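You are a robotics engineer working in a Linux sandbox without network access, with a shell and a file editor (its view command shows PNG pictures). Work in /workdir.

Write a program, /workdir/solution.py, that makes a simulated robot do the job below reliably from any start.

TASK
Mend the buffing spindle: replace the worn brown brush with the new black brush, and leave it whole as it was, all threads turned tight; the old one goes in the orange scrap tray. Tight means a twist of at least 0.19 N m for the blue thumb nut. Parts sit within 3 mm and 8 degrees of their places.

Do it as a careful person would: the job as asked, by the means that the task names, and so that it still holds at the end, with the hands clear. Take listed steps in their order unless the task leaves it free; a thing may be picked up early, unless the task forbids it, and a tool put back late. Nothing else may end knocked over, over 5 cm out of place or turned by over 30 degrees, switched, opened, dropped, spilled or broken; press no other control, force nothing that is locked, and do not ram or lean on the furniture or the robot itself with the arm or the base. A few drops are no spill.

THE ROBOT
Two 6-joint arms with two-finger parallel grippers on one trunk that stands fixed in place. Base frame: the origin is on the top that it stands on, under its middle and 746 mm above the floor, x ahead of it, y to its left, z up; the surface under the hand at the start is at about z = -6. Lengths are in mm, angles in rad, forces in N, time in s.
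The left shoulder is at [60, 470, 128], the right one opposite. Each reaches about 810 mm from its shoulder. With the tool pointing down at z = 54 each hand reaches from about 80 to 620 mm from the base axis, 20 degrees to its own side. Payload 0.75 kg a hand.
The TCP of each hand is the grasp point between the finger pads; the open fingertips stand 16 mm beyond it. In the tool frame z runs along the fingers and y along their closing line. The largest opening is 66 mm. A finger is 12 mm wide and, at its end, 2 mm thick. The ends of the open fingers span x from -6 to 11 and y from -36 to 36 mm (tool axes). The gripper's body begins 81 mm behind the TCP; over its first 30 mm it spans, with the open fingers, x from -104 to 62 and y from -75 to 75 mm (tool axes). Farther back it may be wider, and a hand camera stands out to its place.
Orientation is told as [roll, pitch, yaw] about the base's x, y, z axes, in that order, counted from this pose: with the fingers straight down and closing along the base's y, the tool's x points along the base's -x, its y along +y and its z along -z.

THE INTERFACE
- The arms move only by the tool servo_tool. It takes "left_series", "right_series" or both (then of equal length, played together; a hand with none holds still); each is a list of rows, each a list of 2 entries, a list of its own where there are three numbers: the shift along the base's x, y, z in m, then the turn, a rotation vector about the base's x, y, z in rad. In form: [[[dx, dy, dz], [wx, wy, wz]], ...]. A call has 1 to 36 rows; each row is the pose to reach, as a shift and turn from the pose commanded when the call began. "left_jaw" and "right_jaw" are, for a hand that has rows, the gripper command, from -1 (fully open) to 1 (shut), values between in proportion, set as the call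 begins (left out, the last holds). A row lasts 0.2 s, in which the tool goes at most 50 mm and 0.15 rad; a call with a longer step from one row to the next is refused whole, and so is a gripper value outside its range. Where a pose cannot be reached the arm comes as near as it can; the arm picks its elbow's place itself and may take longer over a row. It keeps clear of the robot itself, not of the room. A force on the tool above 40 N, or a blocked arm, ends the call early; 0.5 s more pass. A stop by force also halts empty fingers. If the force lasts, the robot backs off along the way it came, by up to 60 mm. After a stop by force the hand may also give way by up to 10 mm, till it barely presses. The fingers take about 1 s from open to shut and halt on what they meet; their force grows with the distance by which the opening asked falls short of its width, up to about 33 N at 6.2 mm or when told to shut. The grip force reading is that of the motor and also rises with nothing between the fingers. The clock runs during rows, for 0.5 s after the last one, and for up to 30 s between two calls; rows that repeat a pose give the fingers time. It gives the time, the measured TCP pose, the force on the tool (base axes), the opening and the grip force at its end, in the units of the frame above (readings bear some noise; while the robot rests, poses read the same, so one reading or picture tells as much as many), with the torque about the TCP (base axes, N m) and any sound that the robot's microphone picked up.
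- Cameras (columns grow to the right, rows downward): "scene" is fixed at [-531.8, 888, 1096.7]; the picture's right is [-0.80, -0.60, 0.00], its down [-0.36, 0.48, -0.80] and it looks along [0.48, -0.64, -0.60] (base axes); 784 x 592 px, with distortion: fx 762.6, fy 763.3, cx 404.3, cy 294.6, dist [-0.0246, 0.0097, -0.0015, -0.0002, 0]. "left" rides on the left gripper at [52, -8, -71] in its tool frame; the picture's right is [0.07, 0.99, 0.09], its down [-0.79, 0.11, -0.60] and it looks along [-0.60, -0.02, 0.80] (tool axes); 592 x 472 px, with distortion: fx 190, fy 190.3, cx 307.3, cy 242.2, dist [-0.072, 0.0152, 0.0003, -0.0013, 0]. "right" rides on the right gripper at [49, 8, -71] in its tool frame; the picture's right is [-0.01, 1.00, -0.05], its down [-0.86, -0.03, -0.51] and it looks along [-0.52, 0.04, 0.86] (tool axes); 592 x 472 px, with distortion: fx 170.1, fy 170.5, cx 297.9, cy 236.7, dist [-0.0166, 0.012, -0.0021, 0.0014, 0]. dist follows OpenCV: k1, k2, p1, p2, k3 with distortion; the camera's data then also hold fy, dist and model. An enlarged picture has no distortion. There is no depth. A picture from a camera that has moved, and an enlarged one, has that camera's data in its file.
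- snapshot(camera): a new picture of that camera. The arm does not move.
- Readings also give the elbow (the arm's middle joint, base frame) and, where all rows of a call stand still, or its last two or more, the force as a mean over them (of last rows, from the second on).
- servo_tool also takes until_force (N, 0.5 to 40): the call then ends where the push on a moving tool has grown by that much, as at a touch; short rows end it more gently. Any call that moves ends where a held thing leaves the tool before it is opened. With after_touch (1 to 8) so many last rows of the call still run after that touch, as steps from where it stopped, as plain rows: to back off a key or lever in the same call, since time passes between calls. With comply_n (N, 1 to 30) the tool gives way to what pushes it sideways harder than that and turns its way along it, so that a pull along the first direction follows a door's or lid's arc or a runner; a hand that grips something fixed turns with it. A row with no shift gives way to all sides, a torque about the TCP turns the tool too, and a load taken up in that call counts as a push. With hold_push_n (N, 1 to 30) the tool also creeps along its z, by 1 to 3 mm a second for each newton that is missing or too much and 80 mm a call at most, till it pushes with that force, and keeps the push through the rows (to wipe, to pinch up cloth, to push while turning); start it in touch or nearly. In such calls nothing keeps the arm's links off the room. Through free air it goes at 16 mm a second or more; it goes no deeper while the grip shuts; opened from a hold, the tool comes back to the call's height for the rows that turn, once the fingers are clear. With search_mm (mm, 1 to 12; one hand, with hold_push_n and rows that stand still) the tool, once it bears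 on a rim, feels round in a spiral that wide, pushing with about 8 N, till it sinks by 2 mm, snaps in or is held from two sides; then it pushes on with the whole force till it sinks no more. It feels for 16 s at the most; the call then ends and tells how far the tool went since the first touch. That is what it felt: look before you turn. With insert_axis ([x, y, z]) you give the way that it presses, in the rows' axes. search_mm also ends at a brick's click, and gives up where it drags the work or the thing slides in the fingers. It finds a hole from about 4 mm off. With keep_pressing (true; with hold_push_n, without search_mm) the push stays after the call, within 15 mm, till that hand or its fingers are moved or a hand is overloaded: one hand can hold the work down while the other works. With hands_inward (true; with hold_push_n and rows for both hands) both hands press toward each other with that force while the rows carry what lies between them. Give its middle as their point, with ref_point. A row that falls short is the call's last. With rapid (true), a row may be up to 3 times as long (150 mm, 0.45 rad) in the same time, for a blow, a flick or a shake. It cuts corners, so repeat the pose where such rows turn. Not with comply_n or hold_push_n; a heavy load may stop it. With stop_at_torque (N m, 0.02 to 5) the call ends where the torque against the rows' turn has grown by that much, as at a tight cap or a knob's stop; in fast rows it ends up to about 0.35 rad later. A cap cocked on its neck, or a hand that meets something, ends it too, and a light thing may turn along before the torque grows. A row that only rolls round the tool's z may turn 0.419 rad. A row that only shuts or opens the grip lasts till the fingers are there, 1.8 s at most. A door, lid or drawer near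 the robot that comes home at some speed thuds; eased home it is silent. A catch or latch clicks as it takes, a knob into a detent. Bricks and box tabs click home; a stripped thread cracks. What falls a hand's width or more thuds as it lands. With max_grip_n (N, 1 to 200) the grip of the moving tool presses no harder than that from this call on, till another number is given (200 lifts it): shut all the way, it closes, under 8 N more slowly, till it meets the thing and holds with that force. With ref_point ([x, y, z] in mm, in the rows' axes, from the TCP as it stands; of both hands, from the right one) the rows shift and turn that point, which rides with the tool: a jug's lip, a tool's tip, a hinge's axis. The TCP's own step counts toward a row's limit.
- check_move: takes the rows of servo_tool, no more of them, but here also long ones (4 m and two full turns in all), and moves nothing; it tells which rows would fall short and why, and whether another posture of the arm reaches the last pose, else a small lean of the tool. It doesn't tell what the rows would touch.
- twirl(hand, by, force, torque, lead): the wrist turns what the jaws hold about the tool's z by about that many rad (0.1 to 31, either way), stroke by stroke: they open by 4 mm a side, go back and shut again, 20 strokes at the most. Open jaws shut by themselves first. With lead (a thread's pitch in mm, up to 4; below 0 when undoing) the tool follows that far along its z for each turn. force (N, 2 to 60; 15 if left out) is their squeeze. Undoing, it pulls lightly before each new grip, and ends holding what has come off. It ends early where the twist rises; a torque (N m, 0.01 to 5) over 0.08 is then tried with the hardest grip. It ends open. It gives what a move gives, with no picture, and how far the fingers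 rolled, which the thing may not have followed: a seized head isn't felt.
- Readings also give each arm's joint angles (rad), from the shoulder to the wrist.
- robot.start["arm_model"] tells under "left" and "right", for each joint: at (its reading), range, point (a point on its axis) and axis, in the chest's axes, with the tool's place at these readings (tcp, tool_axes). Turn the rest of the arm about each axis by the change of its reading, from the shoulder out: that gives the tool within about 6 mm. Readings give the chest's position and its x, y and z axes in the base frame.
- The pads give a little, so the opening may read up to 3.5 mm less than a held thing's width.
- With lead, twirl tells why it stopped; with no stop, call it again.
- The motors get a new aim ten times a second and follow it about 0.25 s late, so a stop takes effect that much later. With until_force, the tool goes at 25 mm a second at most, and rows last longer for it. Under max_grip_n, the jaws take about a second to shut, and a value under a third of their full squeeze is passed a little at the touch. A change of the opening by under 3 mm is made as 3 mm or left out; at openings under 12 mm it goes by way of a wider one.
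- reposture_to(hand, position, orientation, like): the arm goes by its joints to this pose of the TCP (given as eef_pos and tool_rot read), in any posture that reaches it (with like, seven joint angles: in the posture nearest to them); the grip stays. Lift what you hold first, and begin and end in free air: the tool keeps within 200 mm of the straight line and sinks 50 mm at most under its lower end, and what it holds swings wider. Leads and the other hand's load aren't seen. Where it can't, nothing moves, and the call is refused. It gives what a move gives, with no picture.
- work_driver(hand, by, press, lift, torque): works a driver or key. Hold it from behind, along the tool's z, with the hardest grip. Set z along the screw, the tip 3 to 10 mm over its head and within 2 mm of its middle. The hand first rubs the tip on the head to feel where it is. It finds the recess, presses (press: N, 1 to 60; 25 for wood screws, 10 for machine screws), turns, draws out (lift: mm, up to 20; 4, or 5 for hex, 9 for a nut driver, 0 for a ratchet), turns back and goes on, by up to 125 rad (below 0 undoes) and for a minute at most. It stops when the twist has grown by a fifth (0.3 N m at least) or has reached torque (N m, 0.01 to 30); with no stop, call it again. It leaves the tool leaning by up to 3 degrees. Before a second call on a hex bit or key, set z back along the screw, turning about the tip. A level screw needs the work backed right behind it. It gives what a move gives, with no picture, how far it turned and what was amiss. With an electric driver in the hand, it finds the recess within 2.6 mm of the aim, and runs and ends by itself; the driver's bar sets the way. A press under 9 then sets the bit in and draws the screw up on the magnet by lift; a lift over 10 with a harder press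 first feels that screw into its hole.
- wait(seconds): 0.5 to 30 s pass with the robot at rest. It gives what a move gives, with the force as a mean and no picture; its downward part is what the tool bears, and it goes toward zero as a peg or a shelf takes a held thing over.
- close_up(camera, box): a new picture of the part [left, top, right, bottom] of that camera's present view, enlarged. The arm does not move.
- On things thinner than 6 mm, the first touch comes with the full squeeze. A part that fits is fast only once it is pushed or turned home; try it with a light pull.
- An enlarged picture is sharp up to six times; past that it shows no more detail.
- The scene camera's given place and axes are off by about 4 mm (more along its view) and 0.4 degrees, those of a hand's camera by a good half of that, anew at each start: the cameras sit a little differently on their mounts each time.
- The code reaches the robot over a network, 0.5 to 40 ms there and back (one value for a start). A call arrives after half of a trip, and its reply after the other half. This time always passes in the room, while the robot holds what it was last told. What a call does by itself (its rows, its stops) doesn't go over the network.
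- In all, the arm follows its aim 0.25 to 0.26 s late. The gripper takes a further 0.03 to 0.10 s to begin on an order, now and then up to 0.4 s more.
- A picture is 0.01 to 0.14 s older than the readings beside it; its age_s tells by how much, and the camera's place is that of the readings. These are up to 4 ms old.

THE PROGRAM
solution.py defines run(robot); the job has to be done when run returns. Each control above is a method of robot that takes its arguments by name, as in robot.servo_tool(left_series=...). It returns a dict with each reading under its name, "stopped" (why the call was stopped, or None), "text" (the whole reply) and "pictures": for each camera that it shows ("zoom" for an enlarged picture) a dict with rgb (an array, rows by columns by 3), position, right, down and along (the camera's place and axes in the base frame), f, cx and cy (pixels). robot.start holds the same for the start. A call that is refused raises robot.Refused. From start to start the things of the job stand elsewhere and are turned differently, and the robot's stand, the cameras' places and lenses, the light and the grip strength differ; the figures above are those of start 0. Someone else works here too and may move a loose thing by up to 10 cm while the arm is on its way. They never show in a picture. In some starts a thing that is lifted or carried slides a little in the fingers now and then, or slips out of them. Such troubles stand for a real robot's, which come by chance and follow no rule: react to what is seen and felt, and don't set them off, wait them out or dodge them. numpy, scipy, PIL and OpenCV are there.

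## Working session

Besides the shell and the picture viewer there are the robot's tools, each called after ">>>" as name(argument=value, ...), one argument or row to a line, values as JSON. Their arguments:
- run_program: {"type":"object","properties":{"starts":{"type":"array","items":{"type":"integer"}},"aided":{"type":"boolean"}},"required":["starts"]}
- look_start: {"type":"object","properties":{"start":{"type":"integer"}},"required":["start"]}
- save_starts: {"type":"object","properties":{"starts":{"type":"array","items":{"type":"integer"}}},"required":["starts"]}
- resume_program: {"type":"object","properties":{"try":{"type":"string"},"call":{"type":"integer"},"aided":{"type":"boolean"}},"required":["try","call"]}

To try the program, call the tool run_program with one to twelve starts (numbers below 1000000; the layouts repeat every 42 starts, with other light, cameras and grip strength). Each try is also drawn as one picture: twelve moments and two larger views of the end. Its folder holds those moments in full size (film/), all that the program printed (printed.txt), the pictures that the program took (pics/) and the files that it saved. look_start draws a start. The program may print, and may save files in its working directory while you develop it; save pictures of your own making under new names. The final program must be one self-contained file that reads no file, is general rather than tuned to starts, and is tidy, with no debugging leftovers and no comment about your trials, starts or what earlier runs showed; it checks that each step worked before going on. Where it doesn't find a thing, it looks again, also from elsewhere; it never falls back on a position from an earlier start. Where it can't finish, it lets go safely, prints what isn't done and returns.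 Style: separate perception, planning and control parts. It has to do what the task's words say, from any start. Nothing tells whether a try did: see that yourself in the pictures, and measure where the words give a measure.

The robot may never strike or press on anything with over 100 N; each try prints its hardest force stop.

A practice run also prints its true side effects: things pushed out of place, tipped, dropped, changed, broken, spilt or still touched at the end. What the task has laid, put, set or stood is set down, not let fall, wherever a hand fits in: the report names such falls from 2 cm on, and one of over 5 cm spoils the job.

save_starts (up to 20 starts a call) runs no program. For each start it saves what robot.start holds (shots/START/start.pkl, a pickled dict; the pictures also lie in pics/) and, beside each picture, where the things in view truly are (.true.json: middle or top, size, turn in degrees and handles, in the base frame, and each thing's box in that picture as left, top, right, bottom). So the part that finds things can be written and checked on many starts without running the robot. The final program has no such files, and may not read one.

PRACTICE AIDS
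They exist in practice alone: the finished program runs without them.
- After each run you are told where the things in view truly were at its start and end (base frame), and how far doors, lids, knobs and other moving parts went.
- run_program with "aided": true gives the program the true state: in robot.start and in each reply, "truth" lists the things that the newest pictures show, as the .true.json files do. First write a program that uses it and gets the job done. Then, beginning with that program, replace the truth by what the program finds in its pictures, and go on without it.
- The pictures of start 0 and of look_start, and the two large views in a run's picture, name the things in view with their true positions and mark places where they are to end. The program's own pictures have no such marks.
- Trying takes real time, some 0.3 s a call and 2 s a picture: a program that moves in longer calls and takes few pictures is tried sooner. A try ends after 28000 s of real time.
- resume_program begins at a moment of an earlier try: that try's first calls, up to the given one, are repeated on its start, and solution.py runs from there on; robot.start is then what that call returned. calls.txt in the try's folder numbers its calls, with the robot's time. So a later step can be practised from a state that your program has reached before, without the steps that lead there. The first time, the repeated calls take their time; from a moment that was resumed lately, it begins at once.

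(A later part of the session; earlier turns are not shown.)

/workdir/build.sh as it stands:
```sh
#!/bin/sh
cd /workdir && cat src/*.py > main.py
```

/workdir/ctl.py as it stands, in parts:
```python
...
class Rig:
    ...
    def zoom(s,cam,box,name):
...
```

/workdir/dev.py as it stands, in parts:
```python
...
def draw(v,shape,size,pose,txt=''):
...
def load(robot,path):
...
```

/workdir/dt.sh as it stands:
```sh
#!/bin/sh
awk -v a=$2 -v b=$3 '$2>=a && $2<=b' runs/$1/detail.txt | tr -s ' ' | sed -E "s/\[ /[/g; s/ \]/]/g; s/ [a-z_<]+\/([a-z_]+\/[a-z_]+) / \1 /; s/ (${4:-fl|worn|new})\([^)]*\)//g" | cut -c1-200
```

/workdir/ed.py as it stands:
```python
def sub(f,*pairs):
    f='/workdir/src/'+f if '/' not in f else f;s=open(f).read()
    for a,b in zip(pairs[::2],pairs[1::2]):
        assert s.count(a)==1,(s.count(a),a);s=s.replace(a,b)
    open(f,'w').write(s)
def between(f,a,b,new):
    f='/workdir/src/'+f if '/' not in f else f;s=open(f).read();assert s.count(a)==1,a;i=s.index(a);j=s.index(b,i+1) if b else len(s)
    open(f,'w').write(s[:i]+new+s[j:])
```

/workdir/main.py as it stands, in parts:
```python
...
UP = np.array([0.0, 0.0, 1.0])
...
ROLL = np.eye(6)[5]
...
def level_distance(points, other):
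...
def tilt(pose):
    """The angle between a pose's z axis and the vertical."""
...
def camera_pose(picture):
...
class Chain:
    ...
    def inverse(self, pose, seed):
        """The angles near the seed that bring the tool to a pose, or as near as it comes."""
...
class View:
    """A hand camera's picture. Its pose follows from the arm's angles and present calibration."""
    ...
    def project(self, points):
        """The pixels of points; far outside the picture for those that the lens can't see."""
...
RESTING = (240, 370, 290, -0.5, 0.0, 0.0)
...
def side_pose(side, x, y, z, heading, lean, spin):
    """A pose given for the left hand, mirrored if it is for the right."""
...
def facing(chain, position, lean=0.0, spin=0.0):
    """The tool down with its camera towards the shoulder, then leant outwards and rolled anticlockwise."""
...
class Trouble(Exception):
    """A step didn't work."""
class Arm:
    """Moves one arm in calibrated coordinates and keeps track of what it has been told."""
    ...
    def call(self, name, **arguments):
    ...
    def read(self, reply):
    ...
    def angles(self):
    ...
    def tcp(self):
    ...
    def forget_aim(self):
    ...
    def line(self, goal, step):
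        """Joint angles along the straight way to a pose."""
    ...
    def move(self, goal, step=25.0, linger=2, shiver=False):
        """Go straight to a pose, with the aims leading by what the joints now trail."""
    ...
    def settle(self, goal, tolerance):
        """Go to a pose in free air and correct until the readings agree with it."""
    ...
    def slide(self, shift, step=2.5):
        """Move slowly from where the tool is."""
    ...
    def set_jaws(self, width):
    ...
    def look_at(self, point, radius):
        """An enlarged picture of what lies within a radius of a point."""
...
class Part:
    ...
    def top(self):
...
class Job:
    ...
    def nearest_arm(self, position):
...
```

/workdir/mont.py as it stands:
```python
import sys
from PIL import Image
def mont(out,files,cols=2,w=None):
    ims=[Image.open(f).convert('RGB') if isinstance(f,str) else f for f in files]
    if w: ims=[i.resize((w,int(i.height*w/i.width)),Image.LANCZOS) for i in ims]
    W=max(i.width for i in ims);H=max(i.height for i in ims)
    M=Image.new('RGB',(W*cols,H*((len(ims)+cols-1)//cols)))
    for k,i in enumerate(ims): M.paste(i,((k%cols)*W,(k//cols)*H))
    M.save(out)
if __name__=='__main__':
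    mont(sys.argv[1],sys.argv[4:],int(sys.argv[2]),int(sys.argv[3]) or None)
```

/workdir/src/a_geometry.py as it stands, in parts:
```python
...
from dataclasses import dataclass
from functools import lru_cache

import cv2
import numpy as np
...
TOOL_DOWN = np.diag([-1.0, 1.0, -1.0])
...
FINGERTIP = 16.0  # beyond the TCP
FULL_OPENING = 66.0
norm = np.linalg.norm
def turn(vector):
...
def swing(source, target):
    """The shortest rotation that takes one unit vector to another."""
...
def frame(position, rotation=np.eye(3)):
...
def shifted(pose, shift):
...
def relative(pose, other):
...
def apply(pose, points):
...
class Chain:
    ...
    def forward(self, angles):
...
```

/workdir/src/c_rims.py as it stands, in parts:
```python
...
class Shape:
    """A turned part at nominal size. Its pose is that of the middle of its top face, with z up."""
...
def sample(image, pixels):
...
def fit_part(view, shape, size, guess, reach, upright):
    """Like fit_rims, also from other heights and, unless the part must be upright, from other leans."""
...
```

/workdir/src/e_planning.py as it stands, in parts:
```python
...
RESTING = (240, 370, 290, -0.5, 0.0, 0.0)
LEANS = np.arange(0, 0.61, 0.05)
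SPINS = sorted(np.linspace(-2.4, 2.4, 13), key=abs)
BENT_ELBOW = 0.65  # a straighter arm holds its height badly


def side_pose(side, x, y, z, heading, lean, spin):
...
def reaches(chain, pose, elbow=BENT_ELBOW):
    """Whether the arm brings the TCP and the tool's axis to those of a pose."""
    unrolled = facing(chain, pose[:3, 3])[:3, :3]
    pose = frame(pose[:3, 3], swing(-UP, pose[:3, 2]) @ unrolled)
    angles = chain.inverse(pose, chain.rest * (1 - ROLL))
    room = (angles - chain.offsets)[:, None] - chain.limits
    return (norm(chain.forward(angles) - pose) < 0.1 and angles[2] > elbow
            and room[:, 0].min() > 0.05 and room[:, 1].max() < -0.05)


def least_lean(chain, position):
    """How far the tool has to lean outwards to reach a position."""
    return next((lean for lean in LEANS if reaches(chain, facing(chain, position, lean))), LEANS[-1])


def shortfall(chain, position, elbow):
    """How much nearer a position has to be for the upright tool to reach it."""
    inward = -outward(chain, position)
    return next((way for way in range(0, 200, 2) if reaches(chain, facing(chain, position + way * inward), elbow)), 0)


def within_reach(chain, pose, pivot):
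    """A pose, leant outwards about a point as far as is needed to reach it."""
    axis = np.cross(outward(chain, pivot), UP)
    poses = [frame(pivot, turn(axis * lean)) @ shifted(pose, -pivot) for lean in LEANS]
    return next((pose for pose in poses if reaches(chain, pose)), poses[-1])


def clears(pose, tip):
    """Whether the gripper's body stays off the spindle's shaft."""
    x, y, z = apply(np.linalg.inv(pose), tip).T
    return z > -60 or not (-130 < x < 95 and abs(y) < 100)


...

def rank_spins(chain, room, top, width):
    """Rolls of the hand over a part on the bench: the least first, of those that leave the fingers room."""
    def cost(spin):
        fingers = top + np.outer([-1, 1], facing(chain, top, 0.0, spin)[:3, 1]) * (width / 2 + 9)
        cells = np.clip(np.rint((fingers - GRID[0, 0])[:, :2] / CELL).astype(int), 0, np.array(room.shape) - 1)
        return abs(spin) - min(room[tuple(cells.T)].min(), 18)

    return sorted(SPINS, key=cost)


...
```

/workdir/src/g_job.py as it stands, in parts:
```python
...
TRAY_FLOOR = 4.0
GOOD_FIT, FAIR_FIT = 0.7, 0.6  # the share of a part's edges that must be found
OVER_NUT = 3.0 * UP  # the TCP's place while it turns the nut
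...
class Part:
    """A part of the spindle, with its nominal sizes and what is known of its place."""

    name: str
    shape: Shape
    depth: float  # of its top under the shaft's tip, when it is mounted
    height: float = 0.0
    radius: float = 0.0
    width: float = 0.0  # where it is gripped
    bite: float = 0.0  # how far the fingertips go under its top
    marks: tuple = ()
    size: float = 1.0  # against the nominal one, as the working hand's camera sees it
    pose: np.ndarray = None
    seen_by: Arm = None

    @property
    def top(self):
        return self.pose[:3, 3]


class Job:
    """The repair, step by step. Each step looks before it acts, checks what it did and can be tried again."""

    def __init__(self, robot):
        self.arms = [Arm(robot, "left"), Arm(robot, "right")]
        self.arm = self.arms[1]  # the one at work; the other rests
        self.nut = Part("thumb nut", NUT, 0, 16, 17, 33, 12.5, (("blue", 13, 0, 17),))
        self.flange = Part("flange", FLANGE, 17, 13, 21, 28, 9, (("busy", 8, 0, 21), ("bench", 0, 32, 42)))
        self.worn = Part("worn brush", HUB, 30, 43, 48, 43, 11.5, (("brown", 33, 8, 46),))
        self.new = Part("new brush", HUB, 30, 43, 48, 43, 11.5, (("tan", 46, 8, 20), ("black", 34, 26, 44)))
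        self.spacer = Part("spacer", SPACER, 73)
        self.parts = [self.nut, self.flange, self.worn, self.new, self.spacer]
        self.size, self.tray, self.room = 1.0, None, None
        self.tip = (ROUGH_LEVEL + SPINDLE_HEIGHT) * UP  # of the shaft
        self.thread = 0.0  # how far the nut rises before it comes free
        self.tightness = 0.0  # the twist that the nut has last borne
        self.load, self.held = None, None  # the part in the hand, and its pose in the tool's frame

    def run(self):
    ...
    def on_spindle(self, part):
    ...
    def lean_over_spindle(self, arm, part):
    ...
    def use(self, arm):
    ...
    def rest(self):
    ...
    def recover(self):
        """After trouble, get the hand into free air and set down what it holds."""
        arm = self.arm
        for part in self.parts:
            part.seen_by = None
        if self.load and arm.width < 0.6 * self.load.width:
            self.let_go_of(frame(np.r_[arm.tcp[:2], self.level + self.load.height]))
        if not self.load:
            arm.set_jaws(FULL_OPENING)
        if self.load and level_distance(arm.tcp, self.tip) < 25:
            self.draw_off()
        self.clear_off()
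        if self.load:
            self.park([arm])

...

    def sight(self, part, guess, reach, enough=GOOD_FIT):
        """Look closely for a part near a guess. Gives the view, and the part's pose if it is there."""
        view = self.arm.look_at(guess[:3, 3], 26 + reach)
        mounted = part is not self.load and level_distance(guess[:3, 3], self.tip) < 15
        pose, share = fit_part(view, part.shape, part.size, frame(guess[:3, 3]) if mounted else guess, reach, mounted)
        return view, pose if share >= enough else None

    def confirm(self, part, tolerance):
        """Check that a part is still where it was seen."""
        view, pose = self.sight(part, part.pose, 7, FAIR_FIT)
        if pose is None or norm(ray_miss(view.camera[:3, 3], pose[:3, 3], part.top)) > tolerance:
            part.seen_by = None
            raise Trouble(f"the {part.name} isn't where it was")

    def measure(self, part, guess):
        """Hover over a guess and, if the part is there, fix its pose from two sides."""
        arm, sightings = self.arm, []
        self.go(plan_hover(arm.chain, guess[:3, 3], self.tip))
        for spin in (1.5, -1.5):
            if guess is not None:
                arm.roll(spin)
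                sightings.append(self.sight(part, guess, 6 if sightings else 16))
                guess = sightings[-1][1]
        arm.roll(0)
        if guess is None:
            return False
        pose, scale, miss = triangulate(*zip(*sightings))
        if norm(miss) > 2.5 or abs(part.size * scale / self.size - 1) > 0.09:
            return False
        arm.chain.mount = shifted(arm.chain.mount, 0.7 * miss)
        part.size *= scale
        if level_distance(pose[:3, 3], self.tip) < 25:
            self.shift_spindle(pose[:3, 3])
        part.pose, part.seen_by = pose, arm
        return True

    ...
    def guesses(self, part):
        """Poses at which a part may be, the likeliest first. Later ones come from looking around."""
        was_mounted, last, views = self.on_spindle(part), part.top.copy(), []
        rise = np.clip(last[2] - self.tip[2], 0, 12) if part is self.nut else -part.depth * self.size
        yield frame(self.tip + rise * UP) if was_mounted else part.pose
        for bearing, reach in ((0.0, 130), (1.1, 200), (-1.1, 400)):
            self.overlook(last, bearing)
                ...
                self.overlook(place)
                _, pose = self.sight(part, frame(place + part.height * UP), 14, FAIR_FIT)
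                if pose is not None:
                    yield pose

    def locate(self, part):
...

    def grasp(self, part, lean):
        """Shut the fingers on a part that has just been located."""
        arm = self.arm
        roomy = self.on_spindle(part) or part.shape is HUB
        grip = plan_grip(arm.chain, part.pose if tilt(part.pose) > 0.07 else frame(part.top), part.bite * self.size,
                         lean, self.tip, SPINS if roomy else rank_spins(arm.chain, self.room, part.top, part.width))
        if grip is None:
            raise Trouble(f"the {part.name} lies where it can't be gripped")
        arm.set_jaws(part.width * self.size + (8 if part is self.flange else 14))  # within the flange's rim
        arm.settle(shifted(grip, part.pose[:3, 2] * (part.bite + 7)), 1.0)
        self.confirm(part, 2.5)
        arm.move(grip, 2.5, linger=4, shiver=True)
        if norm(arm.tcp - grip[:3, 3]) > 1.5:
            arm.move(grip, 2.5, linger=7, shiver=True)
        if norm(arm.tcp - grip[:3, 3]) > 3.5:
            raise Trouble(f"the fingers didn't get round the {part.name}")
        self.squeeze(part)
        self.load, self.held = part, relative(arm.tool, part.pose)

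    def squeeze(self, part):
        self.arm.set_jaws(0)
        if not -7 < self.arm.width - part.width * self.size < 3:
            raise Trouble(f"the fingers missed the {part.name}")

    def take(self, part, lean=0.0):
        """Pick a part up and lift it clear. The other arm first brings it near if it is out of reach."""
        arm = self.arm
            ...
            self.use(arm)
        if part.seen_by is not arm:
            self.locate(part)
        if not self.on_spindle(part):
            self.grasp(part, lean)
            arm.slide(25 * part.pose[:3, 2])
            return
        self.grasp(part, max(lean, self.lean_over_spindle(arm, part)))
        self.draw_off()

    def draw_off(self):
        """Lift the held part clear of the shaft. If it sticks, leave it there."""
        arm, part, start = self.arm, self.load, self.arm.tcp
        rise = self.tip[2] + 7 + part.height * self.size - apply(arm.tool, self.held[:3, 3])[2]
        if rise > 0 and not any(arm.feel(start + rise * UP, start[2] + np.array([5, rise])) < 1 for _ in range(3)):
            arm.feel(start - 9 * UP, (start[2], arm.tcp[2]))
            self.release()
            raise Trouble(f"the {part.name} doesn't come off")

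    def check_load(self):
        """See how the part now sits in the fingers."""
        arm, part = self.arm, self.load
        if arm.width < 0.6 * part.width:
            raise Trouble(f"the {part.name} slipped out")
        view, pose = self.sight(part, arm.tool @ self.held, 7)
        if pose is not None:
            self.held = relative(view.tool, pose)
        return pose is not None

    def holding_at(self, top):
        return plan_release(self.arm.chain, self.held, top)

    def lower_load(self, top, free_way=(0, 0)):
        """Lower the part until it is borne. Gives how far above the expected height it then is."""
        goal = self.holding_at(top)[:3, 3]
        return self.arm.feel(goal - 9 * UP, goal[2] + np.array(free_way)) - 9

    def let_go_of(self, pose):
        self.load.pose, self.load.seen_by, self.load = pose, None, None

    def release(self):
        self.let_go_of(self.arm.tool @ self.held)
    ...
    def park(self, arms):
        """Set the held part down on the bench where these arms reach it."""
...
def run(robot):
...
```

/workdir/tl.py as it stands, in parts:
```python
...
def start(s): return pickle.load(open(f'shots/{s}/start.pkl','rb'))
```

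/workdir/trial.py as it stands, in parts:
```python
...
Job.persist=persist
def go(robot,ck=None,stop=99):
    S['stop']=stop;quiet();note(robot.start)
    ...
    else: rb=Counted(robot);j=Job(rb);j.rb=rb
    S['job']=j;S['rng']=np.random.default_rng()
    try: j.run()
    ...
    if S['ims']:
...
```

View /workdir/runs/035_start121/film.png

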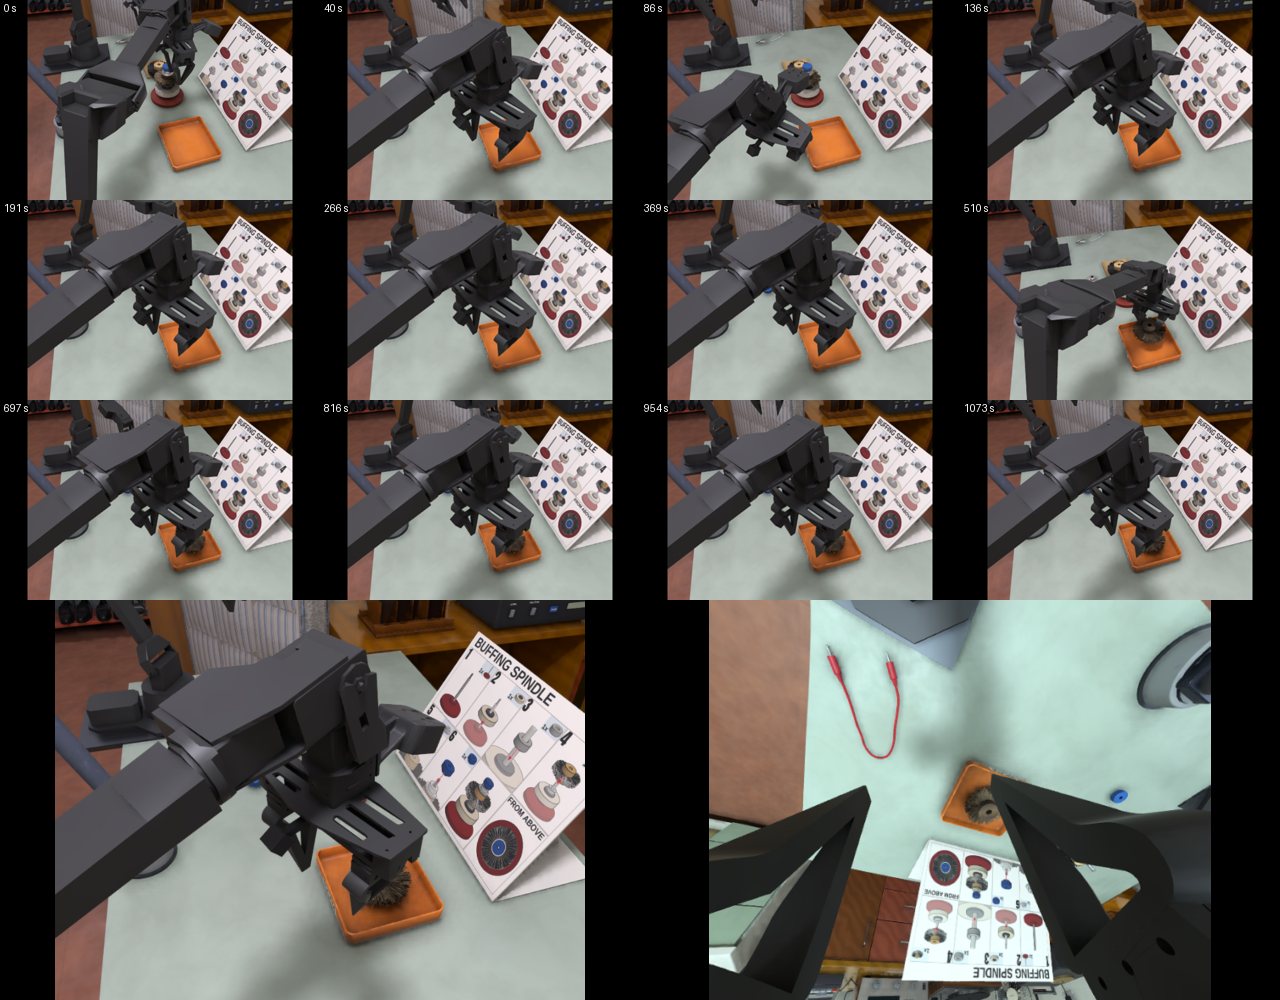

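```bash
cd /workdir; ./dt.sh 035_start117 374 400 'worn|new' | cut -c1-100; ./dt.sh 035_start109 320 345 'worn|new' | cut -c1-100; python - <<'E'
from dev import *
import glob
ims=[]
for r,ns in(('035_start117',None),('035_start120',None),('035_start121',None)):
    fs=sorted(glob.glob(f'runs/{r}/low*.pkl'),key=lambda f:int(f.split('low')[1][:-4]))
    print(r,[f.split('low')[1][:-4] for f in fs][:14])
    for f in (fs[:4] if r[-3:]!='121' else fs[-8:-4]):
        v,sh,size,g,reach,up=pickle.load(open(f,'rb'));ims.append(Image.fromarray(v.rgb).resize((394,314)))
mont('v/a.jpg',ims,4)
E
```

```text
244 374 travel/rise_t [207.2 223.2 196.5] [0.3 -0.8] q-0.0 lag [116 -685 898 5 -205 -24] F [3 -6 2] 
245 375 go/travel [202.6 224.4 174.6] [0. -0.4] q-0.0 lag [-8 35 62 0 -68 -6] F [0 0 2] M0.01 w24.8 
246 376 go/travel [197.9 224.7 107.6] [-0.3 0.3] q-0.0 lag [4 78 160 -1 -217 6] F [0 0 4] M0.03 w32.
247 377 travel/set_ja [198.1 224.8 106.] [-0.2 0.2] q-0.0 lag [-7 6 -3 -1 3 -2] F [0 -1 4] M-0.03 w0
249 379 recove/set_ja [198.1 224.8 106.] [-0.2 0.2] q-0.0 lag [0 0 0 0 0 0] F [2 -1 1] M-0.03 w65.5
250 381 clear_/rise_t [195.2 226.4 185.5] [-0.6 0.6] q-0.0 lag [5 -83 -196 2 289 -1] F [0 -1 -5] M0.
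251 382 clear_/roll [195.3 226.2 186.7] [-0.5 0.6] q-0.0 lag [6 9 17 1 -8 0] F [0 0 -4] M0.00 w65.5
252 383 recove/clear_ [196.4 227.2 187.8] [-0.6 0.8] q0.0 lag [1 10 12 0 0 1] F [-2 2 -2] M0.02 w65.
253 385 go/travel [198.6 223.8 59.4] [-0.2 0.3] q-0.0 lag [1 184 296 -1 -467 -9] F [1 0 2] M0.05 w65
254 386 measur/roll [200. 223.2 58.2] [-0.1 0.2] q1.5 lag [-2 3 3 1 0 1505] F [0 -2 2] M0.06 w65.5
256 389 measur/roll [199.8 223.7 57.3] [-0.2 0.3] q0.0 lag [-2 4 5 0 0 -1495] F [1 1 0] M-0.01 w65.5
257 391 travel/rise_t [198.1 226.5 178.5] [-0.4 0.9] q0.0 lag [0 -165 -259 -2 443 2] F [1 -1 -4] M0.
258 393 go/travel [168.8 299.4 263.1] [0.3 -0.3] q-0.1 lag [-52 -266 -30 -2 302 -66] F [0 -1 -3] M-0
260 394 go/travel [173.7 300.4 261.8] [0.2 -0.2] q-0.0 lag [-18 16 17 -3 -6 53] F [-1 1 1] M0.02 w65
262 397 go/travel [171.3 227.8 258.] [-0.4 0.4] q-0.0 lag [160 209 -144 0 -43 -4] F [-2 4 -3] M0.06 
264 400 go/travel [188.5 372. 263.8] [0.7 -0.6] q-0.0 lag [-490 -355 249 -3 95 20] F [3 -2 2] M0.03 
215 321 travel/rise_t [230.2 -208.2 196.6] [0.9 1.] q-0.1 lag [13 -647 871 0 -239 -2] F [4 6 2] M0.0
216 322 travel/rise_t [217.1 -226.7 197.7] [1.1 1.5] q-0.0 lag [3 -59 74 1 -1 3] F [4 6 1] M0.03 w36
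217 324 rise_t/set_ja [216.8 -227.1 197.6] [1.1 1.5] q-0.0 lag [0 16 0 1 0 2] F [3 6 3] M0.02 w0.0
219 325 recove/set_ja [216.5 -227.3 197.4] [1.1 1.5] q-0.0 lag [1 -1 2 0 -1 1] F [3 4 2] M0.02 w65.9
220 326 clear_/roll [216.5 -227.3 197.4] [1.1 1.5] q-0.0 lag [1 -1 1 0 0 41] F [3 5 2] M0.01 w65.9
221 327 recove/clear_ [216.5 -227.4 197.] [1. 1.4] q0.0 lag [0 0 2 0 0 1] F [1 0 2] M0.01 w65.9
222 329 go/travel [216. -227.5 49.9] [-0.2 -0.5] q-0.1 lag [2 215 308 -1 -480 -53] F [0 1 4] M-0.04 
223 330 measur/roll [216.2 -228.3 48.3] [-0.5 -0.7] q-1.5 lag [-1 4 3 0 0 -1437] F [0 0 1] M0.01 w65
225 333 measur/roll [216. -228.2 48.3] [-0.4 -0.8] q-0.0 lag [2 4 2 -3 1 1495] F [1 0 2] M0.06 w65.9
226 334 travel/rise_t [215. -230.6 181.6] [-0.8 -1.3] q-0.0 lag [-1 -183 -285 0 485 -1] F [1 0 -4] M
227 336 go/travel [170.8 -298.7 261.8] [0.1 0.2] q-0.1 lag [-2 -279 -6 1 284 -54] F [0 1 -4] M-0.03 
229 338 go/travel [169.9 -230.7 258.3] [-0.3 -0.5] q-0.1 lag [141 216 -135 0 -42 -28] F [-2 -5 -2] M
231 341 go/travel [208.9 -253.7 262.2] [0.3 0.3] q-0.1 lag [-173 -10 11 -1 -1 25] F [2 3 1] M0.00 w6
233 344 travel/rise_t [257.3 -181.9 181.5] [-0.2 -0.7] q-0.1 lag [4 320 -38 -2 -238 6] F [-3 -5 -2] 
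035_start117 ['18', '19', '20', '21', '22', '23', '24', '25', '26', '27', '28', '29', '30', '31']
035_start120 ['13', '14', '15', '16', '17', '18', '19', '20', '21', '22', '23', '24', '25', '26']
035_start121 ['34', '48', '49', '50', '51', '52', '53', '54', '55', '56', '57', '58', '59', '60']
```

View /workdir/v/a.jpg

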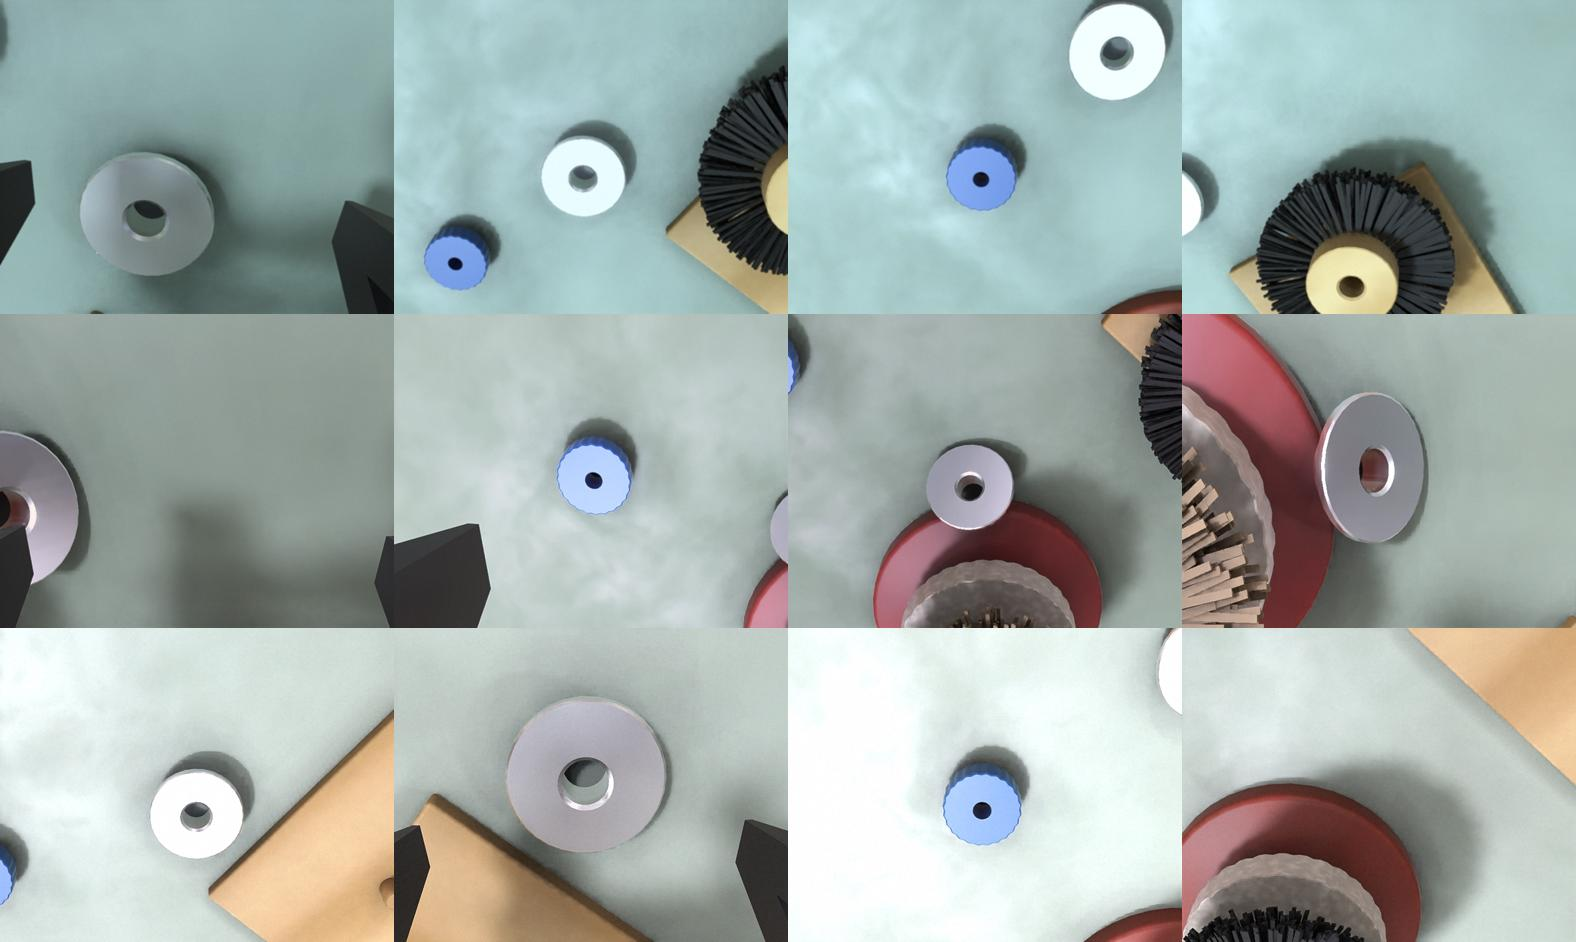

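```bash
cd /workdir; cat > t10.py <<'E'
from dev import *
np.set_printoptions(precision=2)
class R: pass
r=R();r.start=pickle.load(open('shots/%s/start.pkl'%sorted(os.listdir('shots'))[0],'rb'))
a=Arm(r,'left');print(a.chain.limits.T)
for x,z in((200,250),(260,250),(260,320),(320,280),(260,400)):
  for spin in(0.785,-0.785):
    a.reading=a.chain.inverse(side_pose(1,*RESTING),a.chain.rest*(1-ROLL))
    p=np.array(a.line(side_pose(1,x,90,z,-np.pi/2,np.pi/2,spin),25));a.reading=p[-1]
    q=np.array(a.line(side_pose(1,x,10,z,-np.pi/2,np.pi/2,spin),25))
    print(x,z,spin,p[-1],q[-1],'step %.2f'%abs(np.diff(p,axis=0)).max(),'minq5 %.2f'%p[:,4].min())
E
python t10.py
```

```text
[[-3.05 -1.82  0.03 -3.05 -1.83 -3.05]
 [ 3.05  1.22  3.11  3.05  2.2   3.05]]
200 250 0.785 [ 0.91 -0.23  2.45  2.24  0.9  -1.69] [ 1.08 -0.02  2.23  2.41  0.78 -1.79] step 0.21 minq5 0.72
200 250 -0.785 [ 0.91 -0.23  2.45  2.24  0.89 -3.26] [ 1.08 -0.02  2.23  2.41  0.78 -3.36] step 0.42 minq5 0.29
260 250 0.785 [ 0.73 -0.09  2.32  2.07  1.01 -1.59] [ 0.92  0.08  2.1   2.21  0.86 -1.64] step 0.17 minq5 0.86
260 250 -0.785 [ 0.73 -0.1   2.32  2.07  1.01 -3.16] [ 0.92  0.08  2.1   2.21  0.86 -3.21] step 0.29 minq5 0.44
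260 320 0.785 [ 0.73 -0.22  2.18  1.9   0.9  -1.29] [ 0.92 -0.03  1.98  2.01  0.74 -1.36] step 0.15 minq5 0.86
260 320 -0.785 [ 0.73 -0.22  2.18  1.9   0.9  -2.86] [ 0.92 -0.04  1.98  2.02  0.74 -2.93] step 0.23 minq5 0.52
320 280 0.785 [ 0.61 -0.01  2.1   1.9   1.05 -1.39] [ 0.79  0.14  1.9   2.    0.89 -1.41] step 0.13 minq5 0.96
320 280 -0.785 [ 0.61 -0.01  2.1   1.9   1.05 -2.96] [ 0.79  0.14  1.9   2.    0.89 -2.98] step 0.22 minq5 0.58
260 400 0.785 [ 0.73 -0.29  1.97  1.67  0.84 -0.93] [ 0.92 -0.1   1.78  1.71  0.66 -0.96] step 0.14 minq5 0.84
260 400 -0.785 [ 0.73 -0.29  1.97  1.67  0.84 -2.5 ] [ 0.92 -0.1   1.78  1.71  0.66 -2.53] step 0.18 minq5 0.63
```

```bash
cd /workdir; cp -r src old/src_035; python - <<'E'
from ed import *
between('c_rims.py','    rims: tuple  # radius, depth','def sample(','''    rims: tuple  # radius, depth and half the bevel of each circular edge to look for
    width: float = 0.0  # where it is gripped
    bite: float = 0.0  # how far the fingertips go under its top


NUT = Shape(((16.6, 0, 11), (10, 11, 16)), ((16.55, 0, 0), (4.0, 0, 0), (16.55, 11, 0)), 33, 12.5)
NUT_BACK = Shape(((10, 0, 5), (16.6, 5, 16)), ((10, 0.3, 0.3), (4.0, 0, 0), (16.55, 5, 0), (16.55, 16, 0)), 33, 12.5)
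HUB = Shape(((21.45, 0, 43),), ((21.45, 0.35, 0.35), (7.22, 0, 0), (21.8, 13, 0)), 43, 11.5)
FLANGE = Shape(((13.9, 0, 9.5), (20.6, 9.5, 13)), ((13.9, 0.35, 0.35), (6.08, 0, 0), (20.6, 9.85, 0.35)), 28, 9)
FLANGE_BACK = Shape(((20.6, 0, 3.5), (13.9, 3.5, 13)), ((20.6, 0.35, 0.35), (7.15, 0, 0), (20.6, 3.2, 0)), 41, 9)
SPACER = Shape(((14.7, 0, 13.5), (22, 13.5, 18), (5, -73, 0)), ((14.7, 0.3, 0.3), (22.05, 13.7, 0.25)))


''')
E
./build.sh; cat > t11.py <<'E'
from dev import *
import glob
ims=[]
for r,ns in(('035_start117',[18,19]),('035_start120',[15,16]),('035_start121',None),('035_start109',None)):
    fs=sorted(glob.glob(f'runs/{r}/low*.pkl'),key=lambda f:int(f.split('low')[1][:-4]))
    fs=[f'runs/{r}/low{n}.pkl' for n in ns] if ns else fs[-8:-6] if '121' in r else fs[1:3]
    for f in fs:
        v,sh,size,g,reach,up=pickle.load(open(f,'rb'));out=[]
        for rr,dd in((6.8,3.2),(7.0,3.2),(7.3,3.2),(7.15,2.6),(7.15,3.8),(7.15,3.2)):
            S=Shape(((20.6,0,max(dd,3.5)),),((20.6,.35,.35),(rr,0,0),(20.6,dd,0)))
            p,q=fit_part(v,S,size,g,reach+6,up);out.append(round(q,2))
        print(f,*out,p[:3,3],np.degrees(tilt(p)).round(),round(size,3))
        c=v.project(p[:3,3]);ims.append(draw(v,S,size,p).crop((c[0]-140,c[1]-140,c[0]+140,c[1]+140)).resize((390,390)))
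mont('v/a.jpg',ims,4)
E
python t11.py
```

```text
runs/035_start117/low18.pkl 0.86 0.96 0.94 0.93 0.96 0.93 [221.9 221.4  12.6] 0.0 0.974
runs/035_start117/low19.pkl 0.96 0.95 0.91 0.96 0.95 0.95 [220.  221.1  14.2] 0.0 0.974
runs/035_start120/low15.pkl 0.87 0.86 0.84 0.84 0.84 0.84 [248.4 181.3  14.6] 7.0 0.999
runs/035_start120/low16.pkl 0.85 0.87 0.84 0.85 0.85 0.85 [248.8 182.1   8.4] 35.0 0.999
runs/035_start121/low97.pkl 0.84 0.94 0.9 0.95 0.94 0.94 [269.2 242.1  17.6] 0.0 1.036
runs/035_start121/low98.pkl 0.93 0.82 0.99 0.99 0.99 0.99 [271.  238.9  12.5] 2.0 1.036
runs/035_start109/low16.pkl 0.57 0.48 0.5 0.5 0.47 0.48 [ 199.4 -140.1  -18.7] 6.0 1.044
runs/035_start109/low17.pkl 0.84 0.86 0.95 0.87 0.94 0.94 [ 258.7 -180.7   11.3] 1.0 1.044
```

View /workdir/v/a.jpg

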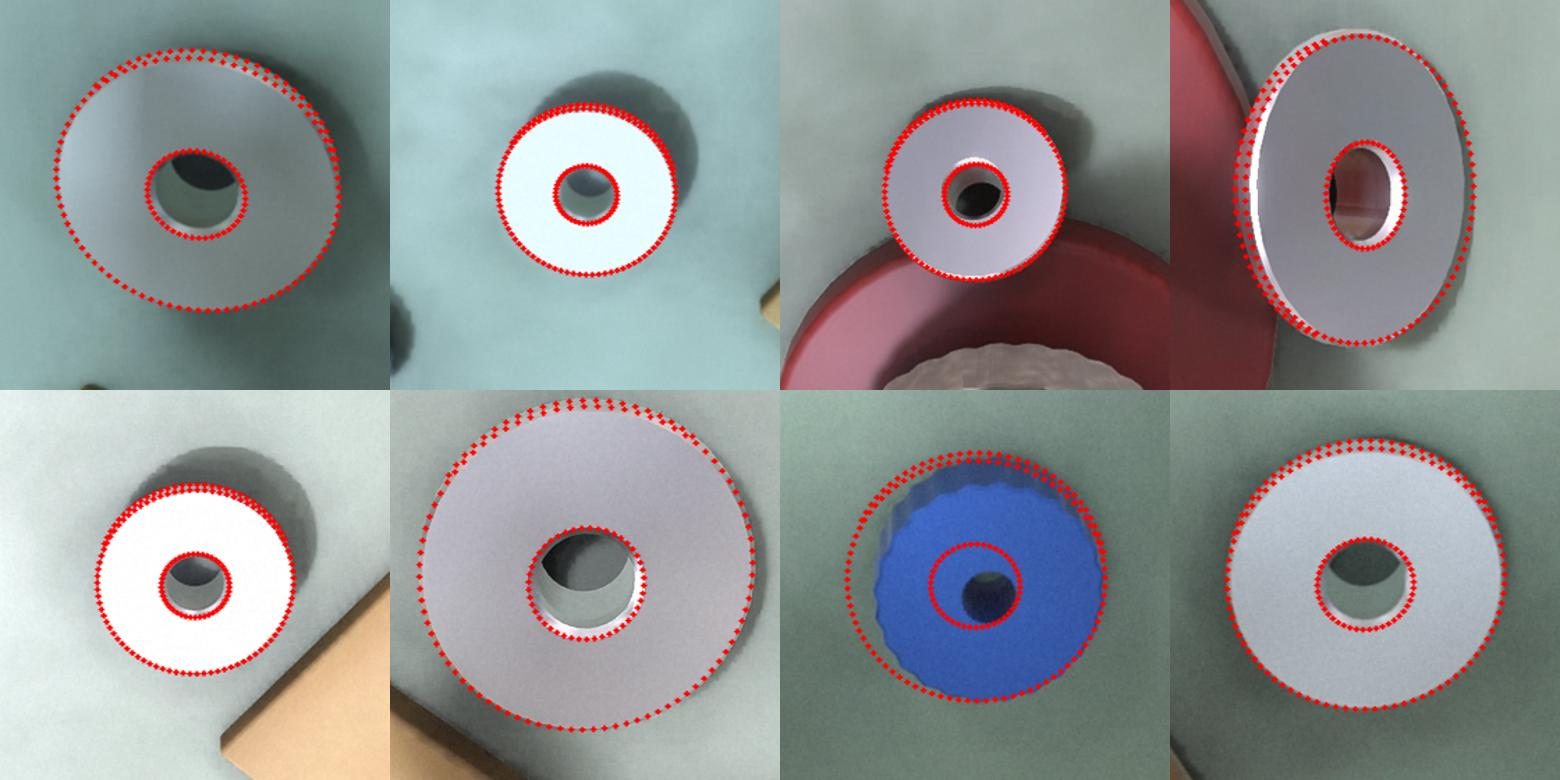

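```bash
cd /workdir; cat > t12.py <<'E'
from dev import *
import glob,json,re
from multiprocessing import Pool
def one(d):
    out=[]
    rb,j=pickle.load(open(d+'/ck6.pkl','rb'))
    for f in sorted(glob.glob(d+'/pics/*zoom.json')):
        p=json.load(open(f));c=camera_pose(p)
        for part,back in((j.nut,NUT_BACK),(j.flange,FLANGE_BACK)):
            if level_distance(c[:3,3],part.top)<70 and 110<c[2,3]-part.top[2]<135:
                p['rgb']=np.array(Image.open(f[:-4]+'png').convert('RGB'))
                a=j.nearest_arm(j.tip);best=None
                for s in(-1.5,1.5):
                    v=View(p,a.chain,a.chain.inverse(facing(a.chain,part.top+48*UP),a.chain.rest*(1-ROLL))+s*ROLL)
                    if abs(abs(v.angles[5])-1.5)<0.1: break
                else: continue
                q1=fit_part(v,NUT if part is j.nut else FLANGE,part.size,part.pose,16,False)[1];q2=fit_part(v,back,part.size,part.pose,16,False)[1]
                if q1>0.5: out.append((part.name,q1,q2))
    return out
if __name__=='__main__':
    R=sum(Pool(4).map(one,sorted(glob.glob('runs/03[01]*'))),[])
    for n in('thumb nut','flange'):
        x=np.array([r[1:] for r in R if r[0]==n])*100
        print(n,len(x),'up',np.percentile(x[:,0],[0,10,50]),'back',np.percentile(x[:,1],[50,90,100]),'diff',np.sort(x[:,1]-x[:,0])[-5:])
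E
nproc; time python t12.py
```

```text
2
thumb nut 40 up [96.1 97.6 99.2] back [57.7 62.6 68.7] diff [-36.  -35.5 -34.2 -33.1 -31.3]
flange 35 up [ 95.3  96.8 100. ] back [73.7 76.4 80. ] diff [-22.3 -22.  -21.2 -20.  -19.9]
real	1m20.317s
user	2m5.676s
sys	0m21.625s
```

```bash
cd /workdir; python - <<'E'
from ed import *
sub('c_rims.py','(7.15, 0, 0), (20.6, 3.2, 0))','(7.15, 0, 0), (20.6, 3.5, 0))')
sub('e_planning.py',
'''LEANS = np.arange''','''PASSING = (270, 5, 320, -np.pi / 2, np.pi / 2, np.pi / 4)  # the hands face each other, with their jaws crossed
LEANS = np.arange''',
'''BENT_ELBOW = 0.65  # a straighter arm holds its height badly
''','''BENT_ELBOW = 0.65  # a straighter arm holds its height badly
SHOULDER_ROOM = 180.0  # the gripper's body can't come nearer to the shoulder
''',
'''    return (norm(chain.forward(angles) - pose) < 0.1 and angles[2] > elbow
''','''    return (norm(chain.forward(angles) - pose) < 0.1 and angles[2] > elbow
            and level_distance(apply(pose, -100 * UP), chain.shoulder) > SHOULDER_ROOM
''')
between('e_planning.py','def least_lean(','def shortfall(','''def leans(chain, position):
    """The leans to try at a position: outwards if it is far from the shoulder, else inwards."""
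    return LEANS if level_distance(position, chain.shoulder) > SHOULDER_ROOM + 40 else -LEANS


def least_lean(chain, position):
    """How far the tool has to lean outwards to reach a position."""
    choices = leans(chain, position)
    return next((lean for lean in choices if reaches(chain, facing(chain, position, lean))), choices[-1])


''')
sub('e_planning.py','@ shifted(pose, -pivot) for lean in LEANS]','@ shifted(pose, -pivot) for lean in leans(chain, pivot)]')
between('e_planning.py','def clears(','def rank_spins(','''def clears(pose, width, tip, level):
    """Whether the gripper's body stays off the spindle's shaft, and its body and fingertips off the bench."""
    x, y, z = apply(np.linalg.inv(pose), tip)
    body = apply(pose, list(product((-115, 95), (-85, 85), (-70,))))
    fingertips = apply(pose, list(product((-5, 5), (-width / 2, width / 2), (FINGERTIP - 3,))))
    return (z > -60 or not (-130 < x < 95 and abs(y) < 100)) and np.r_[body, fingertips][:, 2].min() > level


def plan_grips(chain, part_pose, bite, lean, spins):
    """Tool poses that grip a part from above, with the fingertips so deep. The first ones have the lean asked for."""
    top, choices = part_pose[:3, 3], leans(chain, part_pose[:3, 3])
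    for angle, spin in product(np.r_[choices[choices >= lean], choices[choices < lean], -choices[1:]], spins):
        rotation = part_pose[:3, :3] @ turn(UP * spin) @ facing(chain, top, angle)[:3, :3]
        fingertips = top - part_pose[:3, 2] * (bite - 6 * abs(np.sin(angle)))
        yield frame(fingertips, rotation) @ frame([-0.5 * bite * np.sin(angle), 0, -FINGERTIP])


''')
sub('a_geometry.py','from functools import lru_cache\n','from functools import lru_cache\nfrom itertools import product\n')
between('g_job.py','    shape: Shape\n','class Job:','''    sides: tuple  # its shape when upright and, where it matters, when it lies on its head
    depth: float  # of its top under the shaft's tip, when it is mounted
    height: float = 0.0
    radius: float = 0.0
    marks: tuple = ()
    size: float = 1.0  # against the nominal one, as the working hand's camera sees it
    pose: np.ndarray = None
    overturned: bool = False
    seen_by: Arm = None

    @property
    def shape(self):
        return self.sides[-1] if self.overturned else self.sides[0]

    @property
    def top(self):
        return self.pose[:3, 3]


''')
between('g_job.py','        self.nut = Part(','        self.parts = [','''        self.nut = Part("thumb nut", (NUT, NUT_BACK), 0, 16, 17, (("blue", 13, 0, 17),))
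        self.flange = Part("flange", (FLANGE, FLANGE_BACK), 17, 13, 21, (("busy", 8, 0, 21), ("bench", 0, 32, 42)))
        self.worn = Part("worn brush", (HUB,), 30, 43, 48, (("brown", 33, 8, 46),))
        self.new = Part("new brush", (HUB,), 30, 43, 48, (("tan", 46, 8, 20), ("black", 34, 26, 44)))
        self.spacer = Part("spacer", (SPACER,), 73)
''')
sub('g_job.py','0.6 * self.load.width','0.6 * self.load.shape.width','0.6 * part.width','0.6 * part.shape.width',
'self.arm.width - part.width * self.size','self.arm.width - part.shape.width * self.size')
between('g_job.py','    def sight(','    def confirm(','''    def sight(self, part, guess, reach, enough=GOOD_FIT):
        """Look closely for a part near a guess. Gives the view, and the part's pose if it is there."""
        view = self.arm.look_at(guess[:3, 3], 26 + reach)
        pose, share = self.fit(view, part, part.shape, guess, reach)
        return view, pose if share >= enough else None

    def first_sight(self, part, guess, enough=GOOD_FIT):
        """Like sight, from a rough guess and without knowing which way up the part lies."""
        view, reach = self.arm.look_at(guess[:3, 3], 42), 16
        pose, share = self.fit(view, part, part.sides[0], guess, reach)
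        part.overturned = False
        if share < SURE_FIT and part.sides[1:] and level_distance(guess[:3, 3], self.tip) > 15:
            back_pose, back_share = self.fit(view, part, part.sides[1], guess, reach)
            if back_share > max(share, GOOD_FIT) + 0.06 and back_pose[2, 3] < self.level + 40:
                part.overturned, pose, share = True, back_pose, back_share
        return view, pose if share >= enough else None

    def fit(self, view, part, shape, guess, reach):
        mounted = part is not self.load and level_distance(guess[:3, 3], self.tip) < 15
        return fit_part(view, shape, part.size, frame(guess[:3, 3]) if mounted else guess, reach, mounted)

''')
sub('g_job.py','GOOD_FIT, FAIR_FIT = 0.7, 0.6','SURE_FIT, GOOD_FIT, FAIR_FIT = 0.92, 0.7, 0.6',
'self.sight(part, guess, 6 if sightings else 16))','self.sight(part, guess, 6) if sightings else self.first_sight(part, guess))',
'''self.sight(part, frame(place + part.height * UP), 14, FAIR_FIT)
                if pose is not None:
                    yield pose
''','''self.first_sight(part, frame(place + part.height * UP), FAIR_FIT)
                if pose is not None:
                    yield pose
''',
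'''        yield frame(self.tip + rise * UP) if was_mounted else part.pose
''','''        if not was_mounted:
            yield part.pose
        if level_distance(last, self.tip) < 80:
            yield frame(self.tip + rise * UP)
''')
between('g_job.py','    def grasp(','    def squeeze(','''    def grasp(self, part, lean):
        """Shut the fingers on a part that has just been located."""
        chain, shape = self.arm.chain, part.shape
        spins = SPINS if self.on_spindle(part) or shape is HUB else rank_spins(chain, self.room, part.top, shape.width)
        pose = part.pose if tilt(part.pose) > 0.07 else frame(part.top)
        for grip in plan_grips(chain, pose, shape.bite * self.size, lean, spins):
            if clears(grip, shape.width, self.tip, self.level) and reaches(chain, shifted(grip, 25 * UP)):
                return self.close_in(part, grip)
        raise Trouble(f"the {part.name} lies where it can't be gripped")

    def close_in(self, part, grip):
        """Bring the fingers along a part's axis to a grip, and shut them."""
        arm, shape = self.arm, part.shape
        arm.set_jaws(shape.width * self.size + (8 if part is self.flange else 14))  # within the flange's rim
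        arm.settle(shifted(grip, part.pose[:3, 2] * (shape.bite + 7)), 1.0)
        self.confirm(part, 2.5)
        arm.move(grip, 2.5, linger=4, shiver=True)
        if norm(arm.tcp - grip[:3, 3]) > 1.5:
            arm.move(grip, 2.5, linger=7, shiver=True)
        if norm(arm.tcp - grip[:3, 3]) > 3.5:
            raise Trouble(f"the fingers didn't get round the {part.name}")
        self.squeeze(part)
        self.load, self.held = part, relative(arm.tool, part.pose)

''')
between('g_job.py','''        if part.seen_by is not arm:
            self.locate(part)
        if not self.on_spindle(part):
            self.grasp(part, lean)''','    def draw_off(','''        if part.seen_by is not arm:
            self.locate(part)
        for _ in range(4):
            if not (part.overturned or tilt(part.pose) > 0.4 or least_lean(arm.chain, part.top) < 0):
                return self.pick_up(part, lean)
            self.pick_up(part, 0.0)
            if part.overturned and tilt(self.held) < 0.12:
                self.pass_across()
            self.park([arm] if self.arm is arm else self.arms)
            self.use(arm)
            self.locate(part)
        raise Trouble(f"the {part.name} can't be set right")

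    def pick_up(self, part, lean):
        if self.on_spindle(part):
            self.grasp(part, max(lean, self.lean_over_spindle(self.arm, part)))
            self.draw_off()
        else:
            self.grasp(part, lean)
            self.arm.slide(25 * part.pose[:3, 2])

    def pass_across(self):
        """Turn the held part over: the other hand takes it by its other side."""
        part, giver = self.load, self.arm
        taker, = (arm for arm in self.arms if arm is not giver)
        self.rest()
        try:
            giver.move(side_pose(giver.side, *PASSING))
            self.check_load()
            self.arm, part.overturned = taker, False
            part.pose = giver.tool @ self.held @ frame(-part.height * self.size * UP, TOOL_DOWN)
            grip = side_pose(taker.side, *PASSING)
            for gap, reach in ((70, 30), (35, 7)):
                grip = frame(part.top + part.pose[:3, 2] * (FINGERTIP - part.shape.bite * self.size),
                             swing(grip[:3, 2], -part.pose[:3, 2]) @ grip[:3, :3])
                taker.move(grip @ frame(-gap * UP), linger=4)
                _, pose = self.sight(part, part.pose, reach, FAIR_FIT)
                if pose is None:
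                    raise Trouble(f"the {part.name} isn't to be seen in the other hand")
                grip, part.pose = pose @ relative(part.pose, grip), pose
            self.close_in(part, grip)
        except Trouble:
            self.arm, part.overturned = giver, True
            raise
        finally:
            empty = giver if self.arm is taker else taker
            empty.set_jaws(FULL_OPENING)
            empty.move(empty.tool @ frame(-70 * UP), 8)
            for arm in (empty, self.arm):
                arm.move(side_pose(arm.side, *RESTING))

''')
sub('g_job.py','''        """Pick a part up and lift it clear. The other arm first brings it near if it is out of reach."""''',
'''        """Pick a part up and lift it clear. One that is out of reach or lies badly is first put in a better place."""''')
E
./build.sh; python -c "import main"; grep -n "part\.width\|part\.bite\|load\.width" src/*.py
python - <<'E'
from ed import *
sub('/workdir/trial.py',"def go(robot,ck=None,stop=99):","def go(robot,ck=None,stop=99,lost=None):",
"    S['job']=j;","""    if ck:
        for p,s in zip(j.parts,((NUT,NUT_BACK),(FLANGE,FLANGE_BACK),(HUB,),(HUB,),(SPACER,))): p.sides=s
    if lost:
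        name,rb.n=lost;j.arm.read(j.arm.call('wait',seconds=0.5));j.arm.forget_aim();p=getattr(j,name);j.load=p;j.let_go_of(frame(np.r_[j.arm.tcp[:2],j.level+p.height]));j.recover()
    S['job']=j;""")
E
cat > rs.sh <<'E'
#!/bin/sh
printf 'import sys; sys.path.insert(0,"/workdir")\nimport trial\ndef run(robot): %s\n' "$1" > /workdir/solution.py
E
chmod +x rs.sh; ./rs.sh "trial.go(robot,'035_start117/ck3',stop=4,lost=('flange',252))"
```

```text
(no output)
```

>>> resume_program(
  try="035_start117",
  call=252,
  aided=true,
)

```text
start 117: the program ran to its end; ended at 869 s after 255 calls; force stops 0; side effects: none; picture: runs/037_start117/film.png
truly, at the start (base frame, mm): buffing spindle middle [354.0, 87.0, 67.0], turned -32.0 degrees; cotton buffing wheel middle [354.0, 87.0, 39.0], turned -32.0 degrees; steel spacer middle [354.0, 87.0, 59.0], turned -32.0 degrees; new black brush middle [288.0, 295.0, 28.0], turned -36.0 degrees; clamp flange middle [354.0, 87.0, 114.0], turned -32.0 degrees; blue thumb nut middle [354.0, 87.0, 128.0], turned -32.0 degrees; worn brown brush middle [354.0, 87.0, 86.0], turned -32.0 degrees; scrap top [334.0, -188.0, 2.0], turned -67.0 degrees; orange scrap tray middle [334.0, -188.0, 13.0], turned -67.0 degrees; brush board middle [328.0, 286.0, 8.0], turned -88.0 degrees; leaflet middle [582.0, 131.0, 130.0], turned -87.0 degrees; red lead middle [296.0, -432.0, 0.0]
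truly, at the end (base frame, mm): buffing spindle middle [354.0, 87.0, 67.0], turned -32.0 degrees; cotton buffing wheel middle [354.0, 87.0, 39.0], turned -32.0 degrees; steel spacer middle [354.0, 87.0, 59.0], turned -32.0 degrees; new black brush middle [288.0, 295.0, 28.0], turned -36.0 degrees; clamp flange middle [194.0, 227.0, 4.0], turned -174.0 degrees; blue thumb nut middle [198.0, 143.0, 6.0], turned -175.0 degrees; worn brown brush middle [354.0, 87.0, 86.0], turned -32.0 degrees; scrap top [334.0, -188.0, 2.0], turned -67.0 degrees; brush board middle [328.0, 286.0, 8.0], turned -88.0 degrees; red plug middle [192.0, -439.0, 3.0], turned -86.0 degrees; red lead middle [296.0, -432.0, 0.0]; red plug middle [232.0, -486.0, 3.0], turned 93.0 degrees; orange scrap tray middle [334.0, -188.0, 13.0], turned -67.0 degrees; leaflet middle [582.0, 131.0, 130.0], turned -87.0 degrees; white lead middle [292.0, 634.0, 0.0]
```

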